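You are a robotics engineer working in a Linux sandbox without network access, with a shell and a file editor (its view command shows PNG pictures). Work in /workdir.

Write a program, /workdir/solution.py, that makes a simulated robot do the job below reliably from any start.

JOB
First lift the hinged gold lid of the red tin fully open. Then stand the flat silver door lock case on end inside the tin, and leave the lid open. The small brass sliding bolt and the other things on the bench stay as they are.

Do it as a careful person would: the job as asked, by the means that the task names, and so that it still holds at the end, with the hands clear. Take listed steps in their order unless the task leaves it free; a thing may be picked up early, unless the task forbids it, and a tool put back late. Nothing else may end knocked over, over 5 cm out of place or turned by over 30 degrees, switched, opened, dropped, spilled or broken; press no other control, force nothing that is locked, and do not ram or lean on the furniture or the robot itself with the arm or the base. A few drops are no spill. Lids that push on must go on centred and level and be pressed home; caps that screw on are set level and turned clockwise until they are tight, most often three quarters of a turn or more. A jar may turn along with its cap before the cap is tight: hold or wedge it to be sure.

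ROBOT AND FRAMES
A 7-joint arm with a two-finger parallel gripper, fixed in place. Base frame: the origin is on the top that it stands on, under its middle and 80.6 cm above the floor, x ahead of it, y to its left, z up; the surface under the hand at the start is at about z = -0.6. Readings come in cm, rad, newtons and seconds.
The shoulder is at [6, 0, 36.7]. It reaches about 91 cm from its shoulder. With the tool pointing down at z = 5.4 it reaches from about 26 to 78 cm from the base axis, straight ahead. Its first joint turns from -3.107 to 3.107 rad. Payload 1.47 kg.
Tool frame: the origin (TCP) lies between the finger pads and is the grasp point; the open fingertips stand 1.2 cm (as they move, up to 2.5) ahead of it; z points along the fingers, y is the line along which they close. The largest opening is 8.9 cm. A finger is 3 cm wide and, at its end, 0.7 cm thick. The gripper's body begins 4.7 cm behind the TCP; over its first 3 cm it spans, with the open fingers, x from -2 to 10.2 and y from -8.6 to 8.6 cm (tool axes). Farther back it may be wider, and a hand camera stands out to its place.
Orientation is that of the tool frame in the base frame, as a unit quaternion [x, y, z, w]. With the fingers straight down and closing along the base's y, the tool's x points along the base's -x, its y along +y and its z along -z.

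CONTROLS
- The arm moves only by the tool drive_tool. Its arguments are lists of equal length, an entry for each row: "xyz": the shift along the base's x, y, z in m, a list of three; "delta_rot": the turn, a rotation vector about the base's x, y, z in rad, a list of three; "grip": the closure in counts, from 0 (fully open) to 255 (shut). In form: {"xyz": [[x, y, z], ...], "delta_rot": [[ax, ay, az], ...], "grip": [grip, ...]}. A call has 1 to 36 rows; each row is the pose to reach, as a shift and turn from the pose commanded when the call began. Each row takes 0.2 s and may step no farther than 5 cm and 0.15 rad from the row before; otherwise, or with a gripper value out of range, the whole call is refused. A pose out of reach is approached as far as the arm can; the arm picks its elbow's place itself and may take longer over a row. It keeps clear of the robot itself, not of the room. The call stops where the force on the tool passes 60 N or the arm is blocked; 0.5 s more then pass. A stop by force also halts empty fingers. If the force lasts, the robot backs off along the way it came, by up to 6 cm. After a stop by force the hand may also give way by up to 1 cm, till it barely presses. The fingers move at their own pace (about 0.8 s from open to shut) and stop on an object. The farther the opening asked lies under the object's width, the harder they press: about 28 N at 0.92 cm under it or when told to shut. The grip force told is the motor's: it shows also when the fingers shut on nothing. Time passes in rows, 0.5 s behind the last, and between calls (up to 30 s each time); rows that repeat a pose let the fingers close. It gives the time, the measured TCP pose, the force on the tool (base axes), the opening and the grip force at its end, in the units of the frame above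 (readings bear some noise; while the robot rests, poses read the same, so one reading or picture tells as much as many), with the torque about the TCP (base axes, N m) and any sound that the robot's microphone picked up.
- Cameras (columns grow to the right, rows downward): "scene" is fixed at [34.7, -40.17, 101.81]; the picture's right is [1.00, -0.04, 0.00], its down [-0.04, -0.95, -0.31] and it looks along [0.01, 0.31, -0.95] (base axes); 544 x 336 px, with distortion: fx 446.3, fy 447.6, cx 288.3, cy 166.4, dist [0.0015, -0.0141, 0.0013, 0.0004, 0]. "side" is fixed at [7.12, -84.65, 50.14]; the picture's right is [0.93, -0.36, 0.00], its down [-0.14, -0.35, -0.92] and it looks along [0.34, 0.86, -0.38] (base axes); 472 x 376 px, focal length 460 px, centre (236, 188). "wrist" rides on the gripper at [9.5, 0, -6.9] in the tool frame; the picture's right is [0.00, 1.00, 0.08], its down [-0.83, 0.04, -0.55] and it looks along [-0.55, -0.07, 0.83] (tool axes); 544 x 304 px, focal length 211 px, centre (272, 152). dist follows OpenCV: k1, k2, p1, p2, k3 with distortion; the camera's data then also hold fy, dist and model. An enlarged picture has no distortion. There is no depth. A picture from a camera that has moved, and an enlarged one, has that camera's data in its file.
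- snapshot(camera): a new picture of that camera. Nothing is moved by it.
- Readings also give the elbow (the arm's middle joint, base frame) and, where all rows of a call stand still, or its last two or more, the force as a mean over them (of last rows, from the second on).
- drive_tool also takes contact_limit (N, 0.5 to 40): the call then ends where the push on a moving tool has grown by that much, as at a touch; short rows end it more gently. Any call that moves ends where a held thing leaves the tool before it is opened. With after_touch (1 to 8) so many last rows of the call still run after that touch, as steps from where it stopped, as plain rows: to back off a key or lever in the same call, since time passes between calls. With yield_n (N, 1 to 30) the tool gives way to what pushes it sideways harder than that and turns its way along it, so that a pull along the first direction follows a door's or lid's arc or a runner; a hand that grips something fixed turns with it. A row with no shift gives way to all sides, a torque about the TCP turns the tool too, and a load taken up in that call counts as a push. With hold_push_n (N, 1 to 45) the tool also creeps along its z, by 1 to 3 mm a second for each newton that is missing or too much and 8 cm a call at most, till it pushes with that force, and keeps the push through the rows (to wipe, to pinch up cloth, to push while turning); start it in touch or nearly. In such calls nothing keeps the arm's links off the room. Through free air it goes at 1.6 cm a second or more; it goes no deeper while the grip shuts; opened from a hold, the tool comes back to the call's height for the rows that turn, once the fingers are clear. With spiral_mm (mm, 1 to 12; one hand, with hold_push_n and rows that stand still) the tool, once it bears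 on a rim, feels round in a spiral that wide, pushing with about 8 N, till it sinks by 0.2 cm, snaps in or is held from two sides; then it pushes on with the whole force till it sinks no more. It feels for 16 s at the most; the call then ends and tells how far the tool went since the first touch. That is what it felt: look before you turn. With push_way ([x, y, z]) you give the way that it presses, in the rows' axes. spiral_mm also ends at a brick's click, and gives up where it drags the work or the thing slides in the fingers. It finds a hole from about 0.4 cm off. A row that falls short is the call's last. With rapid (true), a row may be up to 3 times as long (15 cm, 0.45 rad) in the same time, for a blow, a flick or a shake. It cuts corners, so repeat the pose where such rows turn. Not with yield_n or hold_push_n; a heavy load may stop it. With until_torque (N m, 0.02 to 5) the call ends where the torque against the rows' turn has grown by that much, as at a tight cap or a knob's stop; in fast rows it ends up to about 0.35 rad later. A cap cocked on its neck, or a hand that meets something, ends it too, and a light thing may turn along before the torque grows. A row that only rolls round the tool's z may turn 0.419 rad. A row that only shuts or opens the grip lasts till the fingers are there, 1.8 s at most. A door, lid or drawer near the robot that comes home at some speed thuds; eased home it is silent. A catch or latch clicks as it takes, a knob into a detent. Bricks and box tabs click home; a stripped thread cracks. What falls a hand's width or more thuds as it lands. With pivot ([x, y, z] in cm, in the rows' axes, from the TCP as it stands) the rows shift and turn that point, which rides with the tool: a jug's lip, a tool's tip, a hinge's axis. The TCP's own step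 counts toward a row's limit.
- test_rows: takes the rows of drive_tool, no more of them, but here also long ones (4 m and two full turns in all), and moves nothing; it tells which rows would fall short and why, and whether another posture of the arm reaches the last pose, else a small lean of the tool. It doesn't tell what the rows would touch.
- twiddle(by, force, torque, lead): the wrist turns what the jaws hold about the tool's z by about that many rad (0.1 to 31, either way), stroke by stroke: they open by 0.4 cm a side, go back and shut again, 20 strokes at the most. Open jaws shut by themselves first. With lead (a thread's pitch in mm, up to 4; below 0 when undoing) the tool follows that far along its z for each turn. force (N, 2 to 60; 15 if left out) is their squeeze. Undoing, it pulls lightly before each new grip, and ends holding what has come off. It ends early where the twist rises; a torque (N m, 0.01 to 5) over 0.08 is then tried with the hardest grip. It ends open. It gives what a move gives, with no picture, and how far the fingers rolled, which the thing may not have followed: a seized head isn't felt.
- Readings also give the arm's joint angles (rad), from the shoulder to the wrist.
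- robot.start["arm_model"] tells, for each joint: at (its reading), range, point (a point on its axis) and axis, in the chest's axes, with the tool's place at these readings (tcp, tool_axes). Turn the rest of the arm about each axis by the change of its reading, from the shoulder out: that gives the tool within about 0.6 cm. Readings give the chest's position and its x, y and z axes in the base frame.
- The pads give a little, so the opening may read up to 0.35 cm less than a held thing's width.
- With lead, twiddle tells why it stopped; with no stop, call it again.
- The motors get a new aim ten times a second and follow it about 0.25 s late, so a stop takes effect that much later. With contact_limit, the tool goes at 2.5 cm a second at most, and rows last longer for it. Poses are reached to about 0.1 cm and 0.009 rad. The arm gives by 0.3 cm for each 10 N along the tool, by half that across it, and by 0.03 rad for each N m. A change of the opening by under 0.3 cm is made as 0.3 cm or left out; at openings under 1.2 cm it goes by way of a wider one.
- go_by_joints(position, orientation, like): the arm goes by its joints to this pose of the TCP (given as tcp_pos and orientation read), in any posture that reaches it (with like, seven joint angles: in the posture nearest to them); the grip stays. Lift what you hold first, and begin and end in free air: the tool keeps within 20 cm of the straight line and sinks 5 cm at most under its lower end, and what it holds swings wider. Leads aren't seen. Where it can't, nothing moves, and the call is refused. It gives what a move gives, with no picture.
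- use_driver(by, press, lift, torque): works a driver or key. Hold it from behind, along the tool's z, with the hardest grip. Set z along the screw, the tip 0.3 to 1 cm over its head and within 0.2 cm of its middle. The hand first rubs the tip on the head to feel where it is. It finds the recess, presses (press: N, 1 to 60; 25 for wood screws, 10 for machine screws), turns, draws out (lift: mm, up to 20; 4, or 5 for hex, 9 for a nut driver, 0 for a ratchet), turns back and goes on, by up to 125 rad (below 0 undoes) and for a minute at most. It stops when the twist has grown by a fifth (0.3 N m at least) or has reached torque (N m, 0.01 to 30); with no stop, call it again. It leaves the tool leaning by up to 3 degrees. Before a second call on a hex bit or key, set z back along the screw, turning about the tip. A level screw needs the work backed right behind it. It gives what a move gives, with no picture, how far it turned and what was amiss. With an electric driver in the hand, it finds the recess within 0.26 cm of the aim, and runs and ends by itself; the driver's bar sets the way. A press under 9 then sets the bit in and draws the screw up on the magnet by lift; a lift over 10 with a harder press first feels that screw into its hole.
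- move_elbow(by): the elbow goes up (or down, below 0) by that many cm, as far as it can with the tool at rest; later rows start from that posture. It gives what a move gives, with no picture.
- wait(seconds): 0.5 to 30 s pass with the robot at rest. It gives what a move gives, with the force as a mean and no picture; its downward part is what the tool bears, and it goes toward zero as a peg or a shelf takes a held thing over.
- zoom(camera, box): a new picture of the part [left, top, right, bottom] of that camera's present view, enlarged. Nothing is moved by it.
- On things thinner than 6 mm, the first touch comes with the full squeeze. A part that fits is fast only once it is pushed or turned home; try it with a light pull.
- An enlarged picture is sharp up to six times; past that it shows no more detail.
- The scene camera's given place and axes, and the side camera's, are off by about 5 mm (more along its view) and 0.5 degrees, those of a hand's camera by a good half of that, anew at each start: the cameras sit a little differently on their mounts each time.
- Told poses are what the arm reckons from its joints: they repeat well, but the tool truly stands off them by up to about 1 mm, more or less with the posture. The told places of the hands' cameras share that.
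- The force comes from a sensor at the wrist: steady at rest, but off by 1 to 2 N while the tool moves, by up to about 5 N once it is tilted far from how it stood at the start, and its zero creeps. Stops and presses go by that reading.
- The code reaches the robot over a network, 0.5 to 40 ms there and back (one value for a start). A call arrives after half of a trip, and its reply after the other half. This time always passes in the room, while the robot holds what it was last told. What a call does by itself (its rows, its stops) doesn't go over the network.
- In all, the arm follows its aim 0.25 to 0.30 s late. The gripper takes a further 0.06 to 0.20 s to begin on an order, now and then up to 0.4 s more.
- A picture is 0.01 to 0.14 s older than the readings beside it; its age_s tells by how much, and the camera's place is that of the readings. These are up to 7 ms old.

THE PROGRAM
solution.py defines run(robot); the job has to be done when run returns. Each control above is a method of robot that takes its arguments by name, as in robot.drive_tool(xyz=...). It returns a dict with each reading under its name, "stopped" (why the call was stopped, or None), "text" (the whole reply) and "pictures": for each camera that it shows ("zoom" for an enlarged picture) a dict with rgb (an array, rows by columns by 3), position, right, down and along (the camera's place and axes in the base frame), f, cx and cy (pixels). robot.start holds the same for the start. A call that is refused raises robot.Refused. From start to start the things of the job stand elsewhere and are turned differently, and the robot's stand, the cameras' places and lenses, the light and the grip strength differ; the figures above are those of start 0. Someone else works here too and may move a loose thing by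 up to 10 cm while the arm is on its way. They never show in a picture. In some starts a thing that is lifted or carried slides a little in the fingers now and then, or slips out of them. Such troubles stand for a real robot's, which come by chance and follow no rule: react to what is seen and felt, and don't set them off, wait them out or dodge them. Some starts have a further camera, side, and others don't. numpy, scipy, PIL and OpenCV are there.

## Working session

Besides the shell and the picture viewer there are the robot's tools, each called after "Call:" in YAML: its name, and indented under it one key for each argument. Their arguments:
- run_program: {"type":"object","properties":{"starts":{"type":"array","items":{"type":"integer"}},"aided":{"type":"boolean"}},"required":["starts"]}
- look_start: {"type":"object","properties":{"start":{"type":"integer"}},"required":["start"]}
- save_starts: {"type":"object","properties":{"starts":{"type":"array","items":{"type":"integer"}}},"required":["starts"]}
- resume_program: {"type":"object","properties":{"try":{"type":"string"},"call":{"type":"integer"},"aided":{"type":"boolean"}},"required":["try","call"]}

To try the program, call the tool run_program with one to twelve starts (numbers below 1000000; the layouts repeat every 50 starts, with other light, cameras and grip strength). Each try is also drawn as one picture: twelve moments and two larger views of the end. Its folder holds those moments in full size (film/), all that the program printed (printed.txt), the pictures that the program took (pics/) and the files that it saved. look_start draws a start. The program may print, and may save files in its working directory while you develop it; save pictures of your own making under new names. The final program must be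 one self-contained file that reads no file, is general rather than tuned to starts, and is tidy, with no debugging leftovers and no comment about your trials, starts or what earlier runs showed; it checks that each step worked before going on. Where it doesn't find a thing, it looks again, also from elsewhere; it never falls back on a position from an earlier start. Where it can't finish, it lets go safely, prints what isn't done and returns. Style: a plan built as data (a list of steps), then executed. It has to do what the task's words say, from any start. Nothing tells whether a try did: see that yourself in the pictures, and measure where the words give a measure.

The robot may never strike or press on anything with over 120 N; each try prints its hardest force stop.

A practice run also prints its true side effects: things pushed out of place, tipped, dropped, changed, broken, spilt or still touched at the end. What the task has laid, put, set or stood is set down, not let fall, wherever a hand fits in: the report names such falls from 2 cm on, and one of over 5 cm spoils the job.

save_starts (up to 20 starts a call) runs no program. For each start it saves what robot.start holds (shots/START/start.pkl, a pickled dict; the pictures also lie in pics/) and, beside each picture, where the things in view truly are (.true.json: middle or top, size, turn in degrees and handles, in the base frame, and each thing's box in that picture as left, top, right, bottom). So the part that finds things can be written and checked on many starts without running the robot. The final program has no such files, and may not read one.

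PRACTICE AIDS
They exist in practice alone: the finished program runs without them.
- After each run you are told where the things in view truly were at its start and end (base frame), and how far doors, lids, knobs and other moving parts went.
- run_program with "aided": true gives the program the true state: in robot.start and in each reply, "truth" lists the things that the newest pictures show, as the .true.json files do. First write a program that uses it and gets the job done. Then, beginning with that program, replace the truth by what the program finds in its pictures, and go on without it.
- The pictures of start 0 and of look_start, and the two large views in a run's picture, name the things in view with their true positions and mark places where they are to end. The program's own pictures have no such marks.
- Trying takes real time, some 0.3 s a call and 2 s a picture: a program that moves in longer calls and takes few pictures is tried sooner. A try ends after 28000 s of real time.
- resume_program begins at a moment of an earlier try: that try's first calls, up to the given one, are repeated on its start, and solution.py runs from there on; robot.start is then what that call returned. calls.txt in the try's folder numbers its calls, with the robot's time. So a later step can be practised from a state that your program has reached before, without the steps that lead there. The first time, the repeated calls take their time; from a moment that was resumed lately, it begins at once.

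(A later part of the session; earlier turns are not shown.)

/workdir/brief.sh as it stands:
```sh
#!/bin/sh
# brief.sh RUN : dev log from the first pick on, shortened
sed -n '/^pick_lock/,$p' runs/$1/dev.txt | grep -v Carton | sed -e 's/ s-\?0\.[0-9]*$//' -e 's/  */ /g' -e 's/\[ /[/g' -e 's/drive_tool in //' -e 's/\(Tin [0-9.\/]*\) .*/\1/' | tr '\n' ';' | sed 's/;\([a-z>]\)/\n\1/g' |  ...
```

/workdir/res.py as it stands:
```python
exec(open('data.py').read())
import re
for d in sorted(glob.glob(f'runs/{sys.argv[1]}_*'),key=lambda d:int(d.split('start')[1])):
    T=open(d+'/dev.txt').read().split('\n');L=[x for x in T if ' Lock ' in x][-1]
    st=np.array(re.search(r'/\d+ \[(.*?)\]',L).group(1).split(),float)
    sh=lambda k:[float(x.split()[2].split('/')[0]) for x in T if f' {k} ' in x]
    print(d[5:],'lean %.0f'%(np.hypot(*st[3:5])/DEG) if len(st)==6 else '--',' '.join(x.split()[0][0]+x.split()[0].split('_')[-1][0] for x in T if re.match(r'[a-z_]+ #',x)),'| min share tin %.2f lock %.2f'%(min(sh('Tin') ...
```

Call:
run_program:
  starts: [27,28,124,134,111,100]
  aided: true

```text
start 27: the program ran to its end; ended at 322 s after 214 calls; force stops 0; side effects: none; picture: runs/033_start27/film.png
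truly, at the start (base frame, cm): spiced caddy lid middle [74.5, -41.6, 13.2], turned to 17.7 degrees (shut 0.0, open 105.0); lock case middle [84.0, -19.5, 0.2], turned -7.0 degrees
truly, at the end (base frame, cm): spiced caddy lid middle [78.4, -36.5, 16.2], turned to 104.8 degrees (shut 0.0, open 105.0); lock case middle [73.5, -41.4, 6.6], turned 61.0 degrees; inside of the spiced caddy top [74.4, -41.6, -0.7], turned -38.0 degrees; lock latch middle [75.0, -38.1, 4.6], slid to 0.09 (shut 0.0, open 1.2); spiced tea caddy middle [74.4, -41.6, 5.1], turned -38.0 degrees; bolt knob middle [67.1, -22.3, 0.4], slid to -0.0 (shut 0.0, open 3.1); barrel bolt middle [67.6, -22.6, 0.0], turned -36.0 degrees; door spindle middle [84.2, -24.9, -0.6], turned -5.0 degrees; door spindle middle [87.6, -28.6, -0.6], turned 24.0 degrees; digital caliper middle [49.3, -29.2, -0.4], turned -41.0 degrees; blue clamp jaw middle [55.5, -18.0, 0.1], slid to -3.62 (shut -3.6, open 11.4); caliper jaw middle [45.5, -24.2, -0.2], slid to -0.0 (shut 0.0, open 11.0); sliding clamp middle [55.8, -20.0, 0.1], turned -46.0 degrees; grinding disc middle [79.5, -5.8, 7.7], turned 15.0 degrees; large screw box middle [81.6, -6.5, 3.2], turned -7.0 degrees; gauge fence middle [55.8, -6.7, 1.2], slid to 0.0 (shut 0.0, open 8.4)
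truly, parts that move: spiced caddy lid turns from 0 (shut) to 105 (open) degrees: 17.7 at the start, 17.5 to 105 on the way, 104.8 at the end; caliper jaw slides from 0 (shut) to 110 (open) mm: -0 at the start, -0 to -0 on the way, -0 at the end; top leg of the rule turns from 0 (shut) to 180 (open) degrees: 0 at the start, 0 to 0 on the way, 0 at the end; red clamp jaw slides from -36 (shut) to 114 (open) mm: -36.2 at the start, -36.2 to -36.2 on the way, -36.2 at the end; blue clamp jaw slides from -36 (shut) to 114 (open) mm: -36.2 at the start, -36.2 to -36.2 on the way, -36.2 at the end; gauge fence slides from 0 (shut) to 84 (open) mm: 0 at the start, 0 to 0 on the way, 0 at the end; bolt knob slides from 0 (shut) to 31 (open) mm: -0 at the start, -0 to -0 on the way, -0 at the end; lock latch slides from 0 (shut) to 12 (open) mm: -0 at the start, -0 to 1 on the way, 0.9 at the end
Could not pick up the lock case: the lock case does not sit in the fingers as it should
Done: the lid is open and the lock case stands in the tin.

start 28: the program ran to its end; ended at 231 s after 155 calls; force stops 0; side effects: none; picture: runs/033_start28/film.png
truly, at the start (base frame, cm): spiced caddy lid middle [52.3, -14.9, 11.1], turned to -0.0 degrees (shut 0.0, open 105.0); lock case middle [63.5, -3.2, 0.6], turned -15.0 degrees; inside of the spiced caddy top [52.2, -14.8, -0.3], turned 18.0 degrees; spiced tea caddy middle [52.2, -14.8, 5.1], turned 18.0 degrees; blue clamp jaw middle [38.5, -1.6, 0.5], slid to -3.32 (shut -3.3, open 10.4)
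truly, at the end (base frame, cm): spiced caddy lid middle [50.4, -8.9, 15.2], turned to 105.0 degrees (shut 0.0, open 105.0); lock case middle [51.0, -15.1, 7.1], turned 20.0 degrees; inside of the spiced caddy top [52.4, -14.6, -0.3], turned 20.0 degrees; lock latch middle [53.7, -13.9, 4.7], slid to -0.0 (shut 0.0, open 1.1); spiced tea caddy middle [52.4, -14.6, 5.1], turned 20.0 degrees; door spindle middle [65.6, -12.8, -0.1], turned 8.0 degrees; door spindle middle [63.6, -9.1, -0.1], turned -11.0 degrees; blue clamp jaw middle [38.5, -1.6, 0.5], slid to -3.32 (shut -3.3, open 10.4); bolt knob middle [48.7, 3.8, 0.8], slid to -0.0 (shut 0.0, open 2.9); barrel bolt middle [49.2, 3.7, 0.4], turned -11.0 degrees; sliding clamp middle [38.5, -3.4, 0.5], turned -54.0 degrees; digital caliper middle [26.1, -11.4, 0.1], turned -52.0 degrees; gauge fence middle [38.4, 9.2, 1.6], slid to 0.0 (shut 0.0, open 8.0); grinding disc middle [66.7, 14.1, 8.4], turned -32.0 degrees; caliper jaw middle [23.4, -5.8, 0.3], slid to -0.0 (shut 0.0, open 11.0); large screw box middle [67.6, 12.1, 3.8], turned -54.0 degrees
truly, parts that move: spiced caddy lid turns from 0 (shut) to 105 (open) degrees: -0 at the start, -0 to 105 on the way, 105 at the end; blue clamp jaw slides from -33 (shut) to 104 (open) mm: -33.2 at the start, -33.2 to -33.2 on the way, -33.2 at the end; caliper jaw slides from 0 (shut) to 110 (open) mm: -0 at the start, -0 to -0 on the way, -0 at the end; bolt knob slides from 0 (shut) to 29 (open) mm: -0 at the start, -0 to -0 on the way, -0 at the end; gauge fence slides from 0 (shut) to 80 (open) mm: 0 at the start, 0 to 0 on the way, 0 at the end; lock latch slides from 0 (shut) to 11 (open) mm: -0 at the start, -0 to -0 on the way, -0 at the end; strap hinge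 leaf turns from 0 (shut) to 175 (open) degrees: -0 at the start, -0 to -0 on the way, -0 at the end; steel butt hinge leaf turns from 0 (shut) to 175 (open) degrees: -0 at the start, -0 to -0 on the way, -0 at the end
Done: the lid is open and the lock case stands in the tin.

start 124: the program ran to its end; ended at 1000 s after 636 calls; force stops 0; side effects: none; picture: runs/033_start124/film.png
truly, at the start (base frame, cm): spiced caddy lid middle [68.2, -8.7, 12.4], turned to 7.7 degrees (shut 0.0, open 105.0); lock case middle [75.9, 39.1, 0.2], turned 34.0 degrees
truly, at the end (base frame, cm): spiced caddy lid middle [63.4, -4.7, 16.3], turned to 103.1 degrees (shut 0.0, open 105.0); lock case middle [66.6, -8.4, 7.4], turned -35.0 degrees; inside of the spiced caddy top [68.2, -8.9, -0.8], turned 49.0 degrees; lock latch middle [69.3, -10.0, 4.6], slid to -0.0 (shut 0.0, open 1.2); spiced tea caddy middle [68.2, -8.9, 5.1], turned 49.0 degrees; digital caliper middle [55.8, 11.4, -0.5], turned -7.0 degrees; caliper jaw middle [49.8, 13.4, -0.3], slid to -0.0 (shut 0.0, open 11.0)
truly, parts that move: spiced caddy lid turns from 0 (shut) to 105 (open) degrees: 7.7 at the start, 7.7 to 105 on the way, 103.1 at the end; caliper jaw slides from 0 (shut) to 110 (open) mm: -0 at the start, -0 to -0 on the way, -0 at the end; blue clamp jaw slides from -36 (shut) to 114 (open) mm: -36.2 at the start, -36.2 to -36.2 on the way, -36.2 at the end; top leg of the rule turns from 0 (shut) to 180 (open) degrees: 0 at the start, 0 to 0 on the way, 0 at the end; bolt knob slides from 0 (shut) to 32 (open) mm: -0 at the start, -0 to -0 on the way, -0 at the end; gauge fence slides from 0 (shut) to 74 (open) mm: 0 at the start, 0 to 0 on the way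, 0 at the end; red clamp jaw slides from -36 (shut) to 114 (open) mm: -36.2 at the start, -36.2 to -36.2 on the way, -36.2 at the end; strap hinge leaf turns from 0 (shut) to 175 (open) degrees: -0 at the start, -0 to -0 on the way, -0 at the end
Could not pick up the lock case: the lock case does not sit in the fingers as it should
Could not pick up the lock case: the lock case is not where it was
Could not pick up the lock case: the hand came down on something
Could not pick up the lock case: the hand came down on something
Could not pick up the lock case: the hand came down on something
Could not pick up the lock case: the hand came down on something
Could not pick up the lock case: the hand came down on something
Could not pick up the lock case: the hand came down on something
Could not pick up the lock case: the hand came down on something
Done: the lid is open and the lock case stands in the tin.

start 134: the program ran to its end; ended at 271 s after 183 calls; force stops 0; side effects: none; picture: runs/033_start134/film.png
truly, at the start (base frame, cm): spiced caddy lid middle [70.2, 11.3, 10.4], turned to -0.0 degrees (shut 0.0, open 105.0); lock case middle [68.0, 48.8, 0.3], turned 46.0 degrees; inside of the spiced caddy top [70.1, 11.4, -0.5], turned 60.0 degrees; caliper jaw middle [45.0, 19.0, 0.0], slid to -0.0 (shut 0.0, open 11.0); sliding clamp middle [50.7, 28.7, 0.3], turned 10.0 degrees; digital caliper middle [51.2, 17.9, -0.2], turned 2.0 degrees; top leg of the rule middle [26.2, 16.2, 0.4], turned to 0.0 degrees (shut 0.0, open 180.0); pencil gauge middle [38.6, 35.1, 1.2], turned 2.0 degrees; gauge fence middle [41.4, 35.2, 1.2], slid to 0.0 (shut 0.0, open 7.5); third leg of the rule middle [26.2, 16.2, 0.1], turned to 0.0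 degrees (shut 0.0, open 180.0); blue clamp jaw middle [48.8, 29.5, 0.3], slid to -3.64 (shut -3.6, open 11.4); second leg of the rule middle [26.2, 16.2, -0.2], turned to 0.0 degrees (shut 0.0, open 180.0); folding rule middle [26.2, 16.2, -0.6], turned 2.0 degrees; red clamp jaw middle [22.2, 29.0, 0.3], slid to -3.64 (shut -3.6, open 11.4)
truly, at the end (base frame, cm): spiced caddy lid middle [64.3, 14.8, 14.3], turned to 104.7 degrees (shut 0.0, open 105.0); lock case middle [68.2, 12.7, 6.6], turned -15.0 degrees; inside of the spiced caddy top [69.3, 11.9, -0.5], turned 59.0 degrees; lock latch middle [71.0, 12.2, 4.2], slid to -0.0 (shut 0.0, open 1.0); spiced tea caddy middle [69.3, 11.9, 4.6], turned 59.0 degrees; digital caliper middle [51.2, 17.9, -0.2], turned 2.0 degrees; caliper jaw middle [45.0, 19.0, 0.0], slid to -0.0 (shut 0.0, open 11.0); bolt knob middle [57.5, 34.4, 0.5], slid to -0.0 (shut 0.0, open 2.9); blue clamp jaw middle [48.8, 29.5, 0.3], slid to -3.64 (shut -3.6, open 11.4); barrel bolt middle [58.0, 34.3, 0.2], turned -13.0 degrees; sliding clamp middle [50.7, 28.7, 0.3], turned 10.0 degrees
truly, parts that move: spiced caddy lid turns from 0 (shut) to 105 (open) degrees: -0 at the start, -0 to 104.7 on the way, 104.7 at the end; caliper jaw slides from 0 (shut) to 110 (open) mm: -0 at the start, -0 to -0 on the way, -0 at the end; top leg of the rule turns from 0 (shut) to 180 (open) degrees: 0 at the start, 0 to 0 on the way, 0 at the end; gauge fence slides from 0 (shut) to 75 (open) mm: 0 at the start, 0 to 0 on the way, 0 at the end; third leg of the rule turns from 0 (shut) to 180 (open) degrees: 0 at the start, 0 to 0 on the way, 0 at the end; blue clamp jaw slides from -36 (shut) to 114 (open) mm: -36.4 at the start, -36.4 to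 -36.4 on the way, -36.4 at the end; second leg of the rule turns from 0 (shut) to 180 (open) degrees: 0 at the start, 0 to 0 on the way, 0 at the end; red clamp jaw slides from -36 (shut) to 114 (open) mm: -36.4 at the start, -36.4 to -36.4 on the way, -36.4 at the end
Could not pick up the lock case: the lock case is not where it was
Done: the lid is open and the lock case stands in the tin.

start 111: the program ran to its end; ended at 373 s after 259 calls; force stops 0; side effects: none; picture: runs/033_start111/film.png
truly, at the start (base frame, cm): spiced caddy lid middle [5.9, -44.6, 12.3], turned to 15.7 degrees (shut 0.0, open 105.0); lock case middle [47.6, -48.6, 0.6], turned -44.0 degrees; bolt knob middle [33.8, -40.8, 0.8], slid to -0.0 (shut 0.0, open 3.0); barrel bolt middle [33.4, -41.1, 0.4], turned -139.0 degrees; blue clamp jaw middle [27.1, -32.7, 0.5], slid to -3.31 (shut -3.3, open 10.4); grinding disc middle [54.3, -36.7, 8.2], turned -30.0 degrees; sliding clamp middle [26.3, -34.4, 0.5], turned -82.0 degrees; door spindle middle [43.4, -51.9, -0.1], turned -51.0 degrees; spiced tea caddy middle [5.9, -44.5, 5.1], turned 167.0 degrees; digital caliper middle [15.0, -33.4, 0.0], turned -80.0 degrees; door spindle middle [41.7, -57.3, -0.1], turned -17.0 degrees; gauge fence middle [34.7, -21.3, 1.6], slid to 0.0 (shut 0.0, open 8.0); caliper jaw middle [15.2, -27.1, 0.3], slid to -0.0 (shut 0.0, open 11.0); large screw box middle [55.2, -38.5, 3.8], turned -52.0 degrees; lock latch middle [51.4, -48.3, 0.4], slid to -0.0 (shut 0.0, open 1.1); pencil gauge middle [35.5, -18.4, 1.6], turned -106.0 degrees
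truly, at the end (base frame, cm): spiced caddy lid middle [4.6, -50.0, 15.2], turned to 105.0 degrees (shut 0.0, open 105.0); lock case middle [6.3, -42.8, 7.1], turned -117.0 degrees; inside of the spiced caddy top [5.9, -44.2, -0.3], turned 167.0 degrees; spiced tea caddy middle [5.9, -44.2, 5.1], turned 167.0 degrees; digital caliper middle [15.0, -33.4, 0.0], turned -80.0 degrees; caliper jaw middle [15.2, -27.1, 0.3], slid to -0.0 (shut 0.0, open 11.0); sliding clamp middle [26.3, -34.4, 0.5], turned -82.0 degrees; blue clamp jaw middle [27.1, -32.7, 0.5], slid to -3.31 (shut -3.3, open 10.4); bolt knob middle [33.8, -40.8, 0.8], slid to -0.0 (shut 0.0, open 3.0); barrel bolt middle [33.4, -41.1, 0.4], turned -139.0 degrees; gauge fence middle [34.7, -21.3, 1.6], slid to 0.0 (shut 0.0, open 8.0); pencil gauge middle [35.5, -18.4, 1.6], turned -106.0 degrees; top leg of the rule middle [17.3, -3.9, 0.8], turned to 0.0 degrees (shut 0.0, open 180.0); third leg of the rule middle [17.3, -3.9, 0.4], turned to 0.0 degrees (shut 0.0, open 180.0); second leg of the rule middle [17.3, -3.9, 0.1], turned to 0.0 degrees (shut 0.0, open 180.0); folding rule middle [17.3, -3.9, -0.3], turned -90.0 degrees
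truly, parts that move: spiced caddy lid turns from 0 (shut) to 105 (open) degrees: 15.7 at the start, 15.4 to 105 on the way, 105 at the end; bolt knob slides from 0 (shut) to 30 (open) mm: -0 at the start, -0 to -0 on the way, -0 at the end; blue clamp jaw slides from -33 (shut) to 104 (open) mm: -33.1 at the start, -33.1 to -33.1 on the way, -33.1 at the end; gauge fence slides from 0 (shut) to 80 (open) mm: 0 at the start, 0 to 0 on the way, 0 at the end; caliper jaw slides from 0 (shut) to 110 (open) mm: -0 at the start, -0 to -0 on the way, -0 at the end; lock latch slides from 0 (shut) to 11 (open) mm: -0 at the start, -0 to -0 on the way, -0 at the end; strap hinge leaf turns from 0 (shut) to 175 (open) degrees: -0 at the start, -0 to -0 on the way, -0 at the end; steel butt hinge leaf turns from 0 (shut) to 175 (open) degrees: -0 at the start, -0 to -0 on the way, -0 at the end
Could not pick up the lock case: the lock case does not sit in the fingers as it should
Could not pick up the lock case: the lock case does not sit in the fingers as it should
Done: the lid is open and the lock case stands in the tin.

start 100: the program ran to its end; ended at 235 s after 160 calls; force stops 0; side effects: none; picture: runs/033_start100/film.png
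truly, at the start (base frame, cm): spiced caddy lid middle [34.5, -29.6, 11.8], turned to 11.7 degrees (shut 0.0, open 105.0); lock case middle [64.1, -5.6, 0.5], turned -6.0 degrees; spiced tea caddy middle [34.4, -29.6, 4.9], turned -24.0 degrees
truly, at the end (base frame, cm): spiced caddy lid middle [37.0, -24.0, 15.0], turned to 104.7 degrees (shut 0.0, open 105.0); lock case middle [33.4, -28.7, 6.9], turned -32.0 degrees; inside of the spiced caddy top [34.6, -29.4, -0.4], turned -24.0 degrees; lock latch middle [36.0, -30.0, 4.5], slid to -0.0 (shut 0.0, open 1.1); spiced tea caddy middle [34.6, -29.4, 4.9], turned -24.0 degrees; digital caliper middle [30.4, -13.8, -0.1], turned -54.0 degrees; caliper jaw middle [27.8, -8.1, 0.1], slid to -0.0 (shut 0.0, open 11.0); blue clamp jaw middle [36.7, -3.1, 0.4], slid to -3.45 (shut -3.4, open 10.8); bolt knob middle [49.6, -7.2, 0.6], slid to -0.0 (shut 0.0, open 2.9); barrel bolt middle [50.0, -7.5, 0.3], turned -43.0 degrees; sliding clamp middle [36.9, -5.0, 0.4], turned -49.0 degrees
truly, parts that move: spiced caddy lid turns from 0 (shut) to 105 (open) degrees: 11.7 at the start, 11.7 to 105 on the way, 104.7 at the end; caliper jaw slides from 0 (shut) to 110 (open) mm: -0 at the start, -0 to -0 on the way, -0 at the end; blue clamp jaw slides from -34 (shut) to 108 (open) mm: -34.5 at the start, -34.5 to -34.5 on the way, -34.5 at the end; bolt knob slides from 0 (shut) to 29 (open) mm: -0 at the start, -0 to -0 on the way, -0 at the end; gauge fence slides from 0 (shut) to 82 (open) mm: 0 at the start, 0 to 0 on the way, 0 at the end; top leg of the rule turns from 0 (shut) to 180 (open) degrees: 0 at the start, 0 to 0 on the way, 0 at the end; third leg of the rule turns from 0 (shut) to 180 (open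) degrees: 0 at the start, 0 to 0 on the way, 0 at the end; second leg of the rule turns from 0 (shut) to 180 (open) degrees: 0 at the start, 0 to 0 on the way, 0 at the end
Done: the lid is open and the lock case stands in the tin.
```

```bash
cd /workdir && python res.py 033
```

```text
033_start27 lean 13 cc ft fl sl ft pl ft fl pl sl ft fl ee | min share tin 0.43 lock 0.42 carton [0.49, 0.53] short ['0.0'] ref 0 484s
033_start28 lean 1 cc ft fl sl ft pl sl ft fl ee | min share tin 0.47 lock 0.46 carton [0.54] short ['0.0'] ref 1 332s
033_start100 lean 2 cc ft fl sl ft pl sl ft fl ee | min share tin 0.45 lock 0.45 carton [0.56] short ['0.0'] ref 0 353s
033_start111 lean 1 cc ft fl sl ft pl ft fl pl ft fl pl sl ft fl ee | min share tin 0.41 lock 0.46 carton [0.54, 0.56, 0.53] short ['0.0'] ref 0 540s
033_start124 lean 1 cc ft fl sl ft pl ft fl pl fl pl fl mr fl pl fl mr fl pl fl mr fl pl fl mr fl pl fl mr fl pl fl mr fl pl fl mr fl pl sl ft fl ee | min share tin 0.49 lock 0.02 carton [0.49, 0.58, 0.55, 0.51, 0.52, 0.52, 0.53, 0.52, 0.52, 0.54, 0.54, 0.53, 0.52, 0.54, 0.53, 0.5, 0.52] short ['0.0'] ref 0 1347s
033_start134 lean 1 cc ft fl sl ft pl fl pl sl ft fl ee | min share tin 0.45 lock 0.05 carton [0.49, 0.49] short ['0.0'] ref 0 398s
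```

```bash
cd /workdir && ls && ./brief.sh 033_start124 220 | head -150
```

```text
base.py
brief.sh
cams.py
data.py
dev_aided.py
dev_collect.py
dev_force.py
dev_force2.py
dev_log.py
e40.py
e41.py
e42.py
e43.py
e44.py
e5.py
e6.py
ed.py
last.sh
m.png
mk.sh
mont.py
off1.py
off2.py
off3.py
off4.py
off5.py
pics
res.py
runs
seq.png
seq1.png
seq2.png
seq_sol.py
shots
solution.py
sq.py
src
src_v1
src_v2
src_v3
src_v4
start0
summ.py
t1.py
t10.py
t11.py
t2.py
t3.py
t4.py
t5.py
t6.py
t7.py
t8.py
t9.py
truth.py
util.py
x1.py
pick_lock #85 169s; end -1 dip 50 lean 0 swing 0 c7.1; [17] Lock 0.58/82 [0.02 -0.03 -0.21 0. -0. 0. ] err [-0.08 -0.08 -0.02]; [18] Lock 0.54/82 [0.02 0. -0.2 -0. -0. -0. ] err [-0.09 -0.05 -0.01]; stop#98 row 19: TOUCH
>> Could not pick up the lock case: the lock case does not sit in the fingers as it should
find_tin #107 224s; [22] Tin 0.52/230
find_lock #120 245s; [23] Lock 0.50/81 [75.41 38.88 -0.96 0.61 1.06] err [-0.09 -0.02 0.01]; [24] Lock 0.43/153 [75.38 38.84 -0.78 0.61 1.06] err [-0.12 -0.06 0.18]
pick_lock #132 266s; end -1 dip 50 lean 0 swing 0 c7.1; [25] Lock 0.02/80 [0.35 -0.88 0.05 0. 0. -0.01] err [-2.42 -1.09 0.23]
>> Could not pick up the lock case: the lock case is not where it was
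find_lock #143 305s; [26] Lock 0.55/77 [78.49 39.42 -0.93 0.68 1.06] err [-0.11 0.02 0.03]; [27] Lock 0.48/146 [78.48 39.41 -0.81 0.68 1.06] err [-0.12 0.01 0.15]
pick_lock #156 324s; end -1 dip 45 lean 0 swing 0 c7.5; [28] Lock 0.53/81 [0.03 -0.02 -0.2 0. -0. 0. ] err [-0.08 0.01 -0.04]; [29] Lock 0.51/81 [0. -0.02 -0.21 0. -0. -0. ] err [-0.11 -0. -0.06]; stop#169 row 14: TOUCH 
>> Could not pick up the lock case: the hand came down on something
find_lock #175 374s; [31] Lock 0.55/79 [78.43 39.37 -0.94 0.69 1.06] err [-0.17 -0.03 0.03]; [32] Lock 0.47/148 [78.42 39.35 -0.7 0.69 1.06] err [-0.18 -0.05 0.26]
make_room #188 395s; gap 0.0; drag c1.2 [0.44 0.37 -0.82] [-2.9 -0.06 0. ]; [33] Lock 0.52/64 [0.11 -0.01 -0.36 -0. 0. -0.01] err [-0.09 0.01 -0.1 ]; stop#198 row 10: TOUCH [75.53, 35.88, 3.58] [-0.1, -0.3, 0.3] [0.03, -
find_lock #201 431s; [34] Lock 0.54/78 [78.5 39.37 -0.92 0.68 1.06] err [-0.1 -0.03 0.05]; [35] Lock 0.47/148 [78.47 39.37 -0.78 0.68 1.06] err [-0.13 -0.03 0.19]
pick_lock #214 451s; end -1 dip 45 lean 0 swing 0 c7.6; [36] Lock 0.53/81 [0.03 0.03 -0.22 0. 0. -0. ] err [-0.12 0.02 -0.03]; [37] Lock 0.54/81 [0.05 0.01 -0.27 0. -0. 0. ] err [-0.1 0.01 -0.09]; stop#227 row 14: TOUCH 
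>> Could not pick up the lock case: the hand came down on something
find_lock #233 503s; [39] Lock 0.54/79 [78.47 39.38 -0.97 0.68 1.06] err [-0.13 -0.02 -0. ]; [40] Lock 0.47/148 [78.48 39.37 -0.81 0.68 1.06] err [-0.12 -0.03 0.16]
make_room #246 522s; gap 0.0; drag c1.3 [0.44 0.37 -0.82] [-2.95 -0.08 0. ]; [41] Lock 0.46/63 [0.02 -0.02 -0.17 0. 0. -0. ] err [-0.09 -0.03 -0.01]; stop#256 row 9: TOUCH [75.55, 35.91, 3.58] [0.0, -0.5, 0.0] [0.07, -0.
find_lock #259 555s; [42] Lock 0.52/79 [78.48 39.38 -0.92 0.69 1.06] err [-0.12 -0.12 0.05]; [43] Lock 0.46/148 [78.47 39.37 -0.81 0.69 1.06] err [-0.13 -0.13 0.15]
pick_lock #272 575s; end -1 dip 45 lean 0 swing 0 c7.7; [44] Lock 0.54/81 [0.06 0.04 -0.23 0. -0. -0. ] err [-0.11 -0.07 -0.08]; [45] Lock 0.50/81 [0.07 0.04 -0.18 0. 0. -0.01] err [-0.1 -0.06 -0.03]; stop#285 row 15: TO
>> Could not pick up the lock case: the hand came down on something
find_lock #291 625s; [47] Lock 0.54/79 [78.48 39.38 -0.92 0.68 1.06] err [-0.12 -0.12 0.05]; [48] Lock 0.47/148 [78.47 39.36 -0.73 0.68 1.06] err [-0.13 -0.14 0.23]
make_room #304 644s; gap 0.0; drag c1.3 [0.44 0.37 -0.82] [-2.95 -0.09 0. ]; [49] Lock 0.52/63 [0.07 0.01 -0.27 0. 0. 0. ] err [-0.09 -0.09 -0.03]; stop#314 row 10: TOUCH [75.64, 35.98, 3.57] [-0.2, -0.6, 0.5] [0.09, -0.
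find_lock #317 679s; [50] Lock 0.54/79 [78.48 39.39 -0.95 0.68 1.07] err [-0.12 -0.11 0.02]; [51] Lock 0.47/149 [78.47 39.37 -0.83 0.68 1.06] err [-0.13 -0.13 0.14]
pick_lock #330 699s; end -1 dip 50 lean 0 swing 0 c7.3; [52] Lock 0.54/82 [0.04 -0.01 -0.23 0. -0. 0. ] err [-0.09 -0.11 -0.09]; [53] Lock 0.52/82 [0.05 -0.01 -0.25 0. -0. -0. ] err [-0.08 -0.1 -0.11]; stop#343 row 15: T
>> Could not pick up the lock case: the hand came down on something
find_lock #349 750s; [55] Lock 0.53/78 [78.5 39.4 -0.95 0.68 1.06] err [-0.1 -0.1 0.01]; [56] Lock 0.48/148 [78.49 39.38 -0.76 0.68 1.05] err [-0.11 -0.12 0.21]
make_room #362 769s; gap 0.0; drag c1.3 [0.44 0.37 -0.82] [-2.97 -0.11 0. ]; [57] Lock 0.52/62 [-0.02 0.03 -0.19 0. -0. -0. ] err [-0.15 -0.12 0.02]; stop#372 row 11: TOUCH [75.69, 36.0, 3.58] [-0.1, -0.1, 0.7] [0.03, -0
find_lock #375 805s; [58] Lock 0.56/79 [78.45 39.4 -0.93 0.68 1.06] err [-0.15 -0.1 0.04]; [59] Lock 0.49/149 [78.45 39.38 -0.81 0.68 1.06] err [-0.15 -0.12 0.16]
pick_lock #388 825s; end -1 dip 45 lean 0 swing 0 c7.3; [60] Lock 0.51/82 [0.08 -0.02 -0.24 0. 0. -0. ] err [-0.07 -0.08 -0.08]; [61] Lock 0.51/82 [0.08 -0.02 -0.28 -0. -0. 0. ] err [-0.07 -0.08 -0.12]; stop#401 row 15: 
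>> Could not pick up the lock case: the hand came down on something
find_lock #407 875s; [63] Lock 0.53/78 [78.5 39.42 -0.95 0.68 1.06] err [-0.1 -0.08 0.02]; [64] Lock 0.47/148 [78.49 39.42 -0.85 0.68 1.06] err [-0.11 -0.08 0.11]
make_room #420 893s; gap 0.0; drag c1.3 [0.44 0.37 -0.82] [-2.95 -0.14 0. ]; [65] Lock 0.52/63 [-0.03 -0.03 -0.19 -0. 0. -0. ] err [-0.11 -0.12 -0.07]; stop#430 row 10: TOUCH [75.61, 35.98, 3.54] [-0.1, -0.5, 0.6] [0.06,
find_lock #433 927s; [66] Lock 0.56/79 [78.46 39.39 -0.94 0.68 1.06] err [-0.14 -0.11 0.03]; [67] Lock 0.47/148 [78.49 39.42 -0.82 0.68 1.06] err [-0.11 -0.08 0.15]
pick_lock #446 947s; end -1 dip 55 lean 0 swing 0 c7.6; [68] Lock 0.55/82 [0. -0.01 -0.17 0. -0. 0. ] err [-0.1 -0.09 -0.02]; [69] Lock 0.54/80 [-0.01 -0.03 -0.25 0. -0. 0. ] err [-0.1 -0.11 -0.1 ]; stop#459 row 15: TOUC
>> Could not pick up the lock case: the hand came down on something
find_lock #465 994s; [71] Lock 0.54/79 [78.49 39.43 -0.95 0.68 1.06] err [-0.11 -0.07 0.02]; [72] Lock 0.48/149 [78.49 39.44 -0.84 0.68 1.06] err [-0.11 -0.06 0.12]
make_room #478 1011s; gap 0.0; drag c1.3 [0.44 0.37 -0.82] [-2.93 -0.17 0. ]; [73] Lock 0.51/63 [-0.01 -0.04 -0.21 0. -0. 0.01] err [-0.09 -0.1 -0.08]; stop#488 row 10: TOUCH [75.64, 36.0, 3.57] [0.0, 0.0, 0.3] [0.03, -0
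find_lock #491 1041s; [74] Lock 0.54/79 [78.49 39.43 -0.93 0.68 1.07] err [-0.11 -0.07 0.05]; [75] Lock 0.48/149 [78.48 39.4 -0.78 0.68 1.06] err [-0.12 -0.1 0.19]
pick_lock #504 1060s; end -1 dip 50 lean 0 swing 0 c7.4; [76] Lock 0.53/82 [0.05 -0.02 -0.33 0. 0. -0. ] err [-0.06 -0.08 -0.13]; [77] Lock 0.53/82 [0.07 -0.01 -0.31 0. -0. -0. ] err [-0.06 -0.06 -0.12]; stop#517 row 15:
>> Could not pick up the lock case: the hand came down on something
find_lock #523 1106s; [79] Lock 0.53/79 [78.47 39.35 -0.93 0.68 1.06] err [-0.13 -0.15 0.03]; [80] Lock 0.47/149 [78.44 39.32 -0.74 0.68 1.06] err [-0.16 -0.18 0.22]
make_room #536 1122s; gap 0.0; drag c1.2 [0.44 0.37 -0.82] [-2.91 -0.06 0. ]; [81] Lock 0.52/64 [0.09 0.02 -0.18 0. -0. -0. ] err [-0.1 -0.11 0.04]; stop#546 row 11: TOUCH [75.65, 35.93, 3.56] [0.4, -0.1, 0.9] [0.02, -0.
find_lock #549 1154s; [82] Lock 0.54/79 [78.46 39.42 -0.93 0.68 1.06] err [-0.14 -0.08 0.04]; [83] Lock 0.47/148 [78.45 39.4 -0.78 0.68 1.06] err [-0.15 -0.1 0.19]
pick_lock #562 1173s; end -1 dip 50 lean 0 swing 0 c7.3; [84] Lock 0.54/82 [0.07 -0.03 -0.21 0. -0. 0. ] err [-0.07 -0.08 -0.03]; [85] Lock 0.52/82 [0.07 -0.01 -0.24 0. -0. -0. ] err [-0.08 -0.07 -0.05]; stop#575 row 19:
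stand_lock #583 1233s; c6.3 short 0.0 [-0.09 0.72 -0.69]; [88] Lock 0.52/73 [0.38 -0.06 0.63 -0.01 -0.06 0. ] err [0.19 0.19 -0.06]; c3.7 short 0.0 [-0.16 0.71 -0.69]; [89] Lock 0.59/69 [0.39 -0.01 0.59 0. -0.06 -0. ] er
find_tin #611 1315s; [93] Tin 0.51/232
find_lock #624 1330s; [95] Lock 0.40/124 [-1.58 -0.38 0.77 -0.01 0. -0.08] err [-0.04 0. -0.01]
>> Done: the lid is open and the lock case stands in the tin.
end #636 1347s;
```

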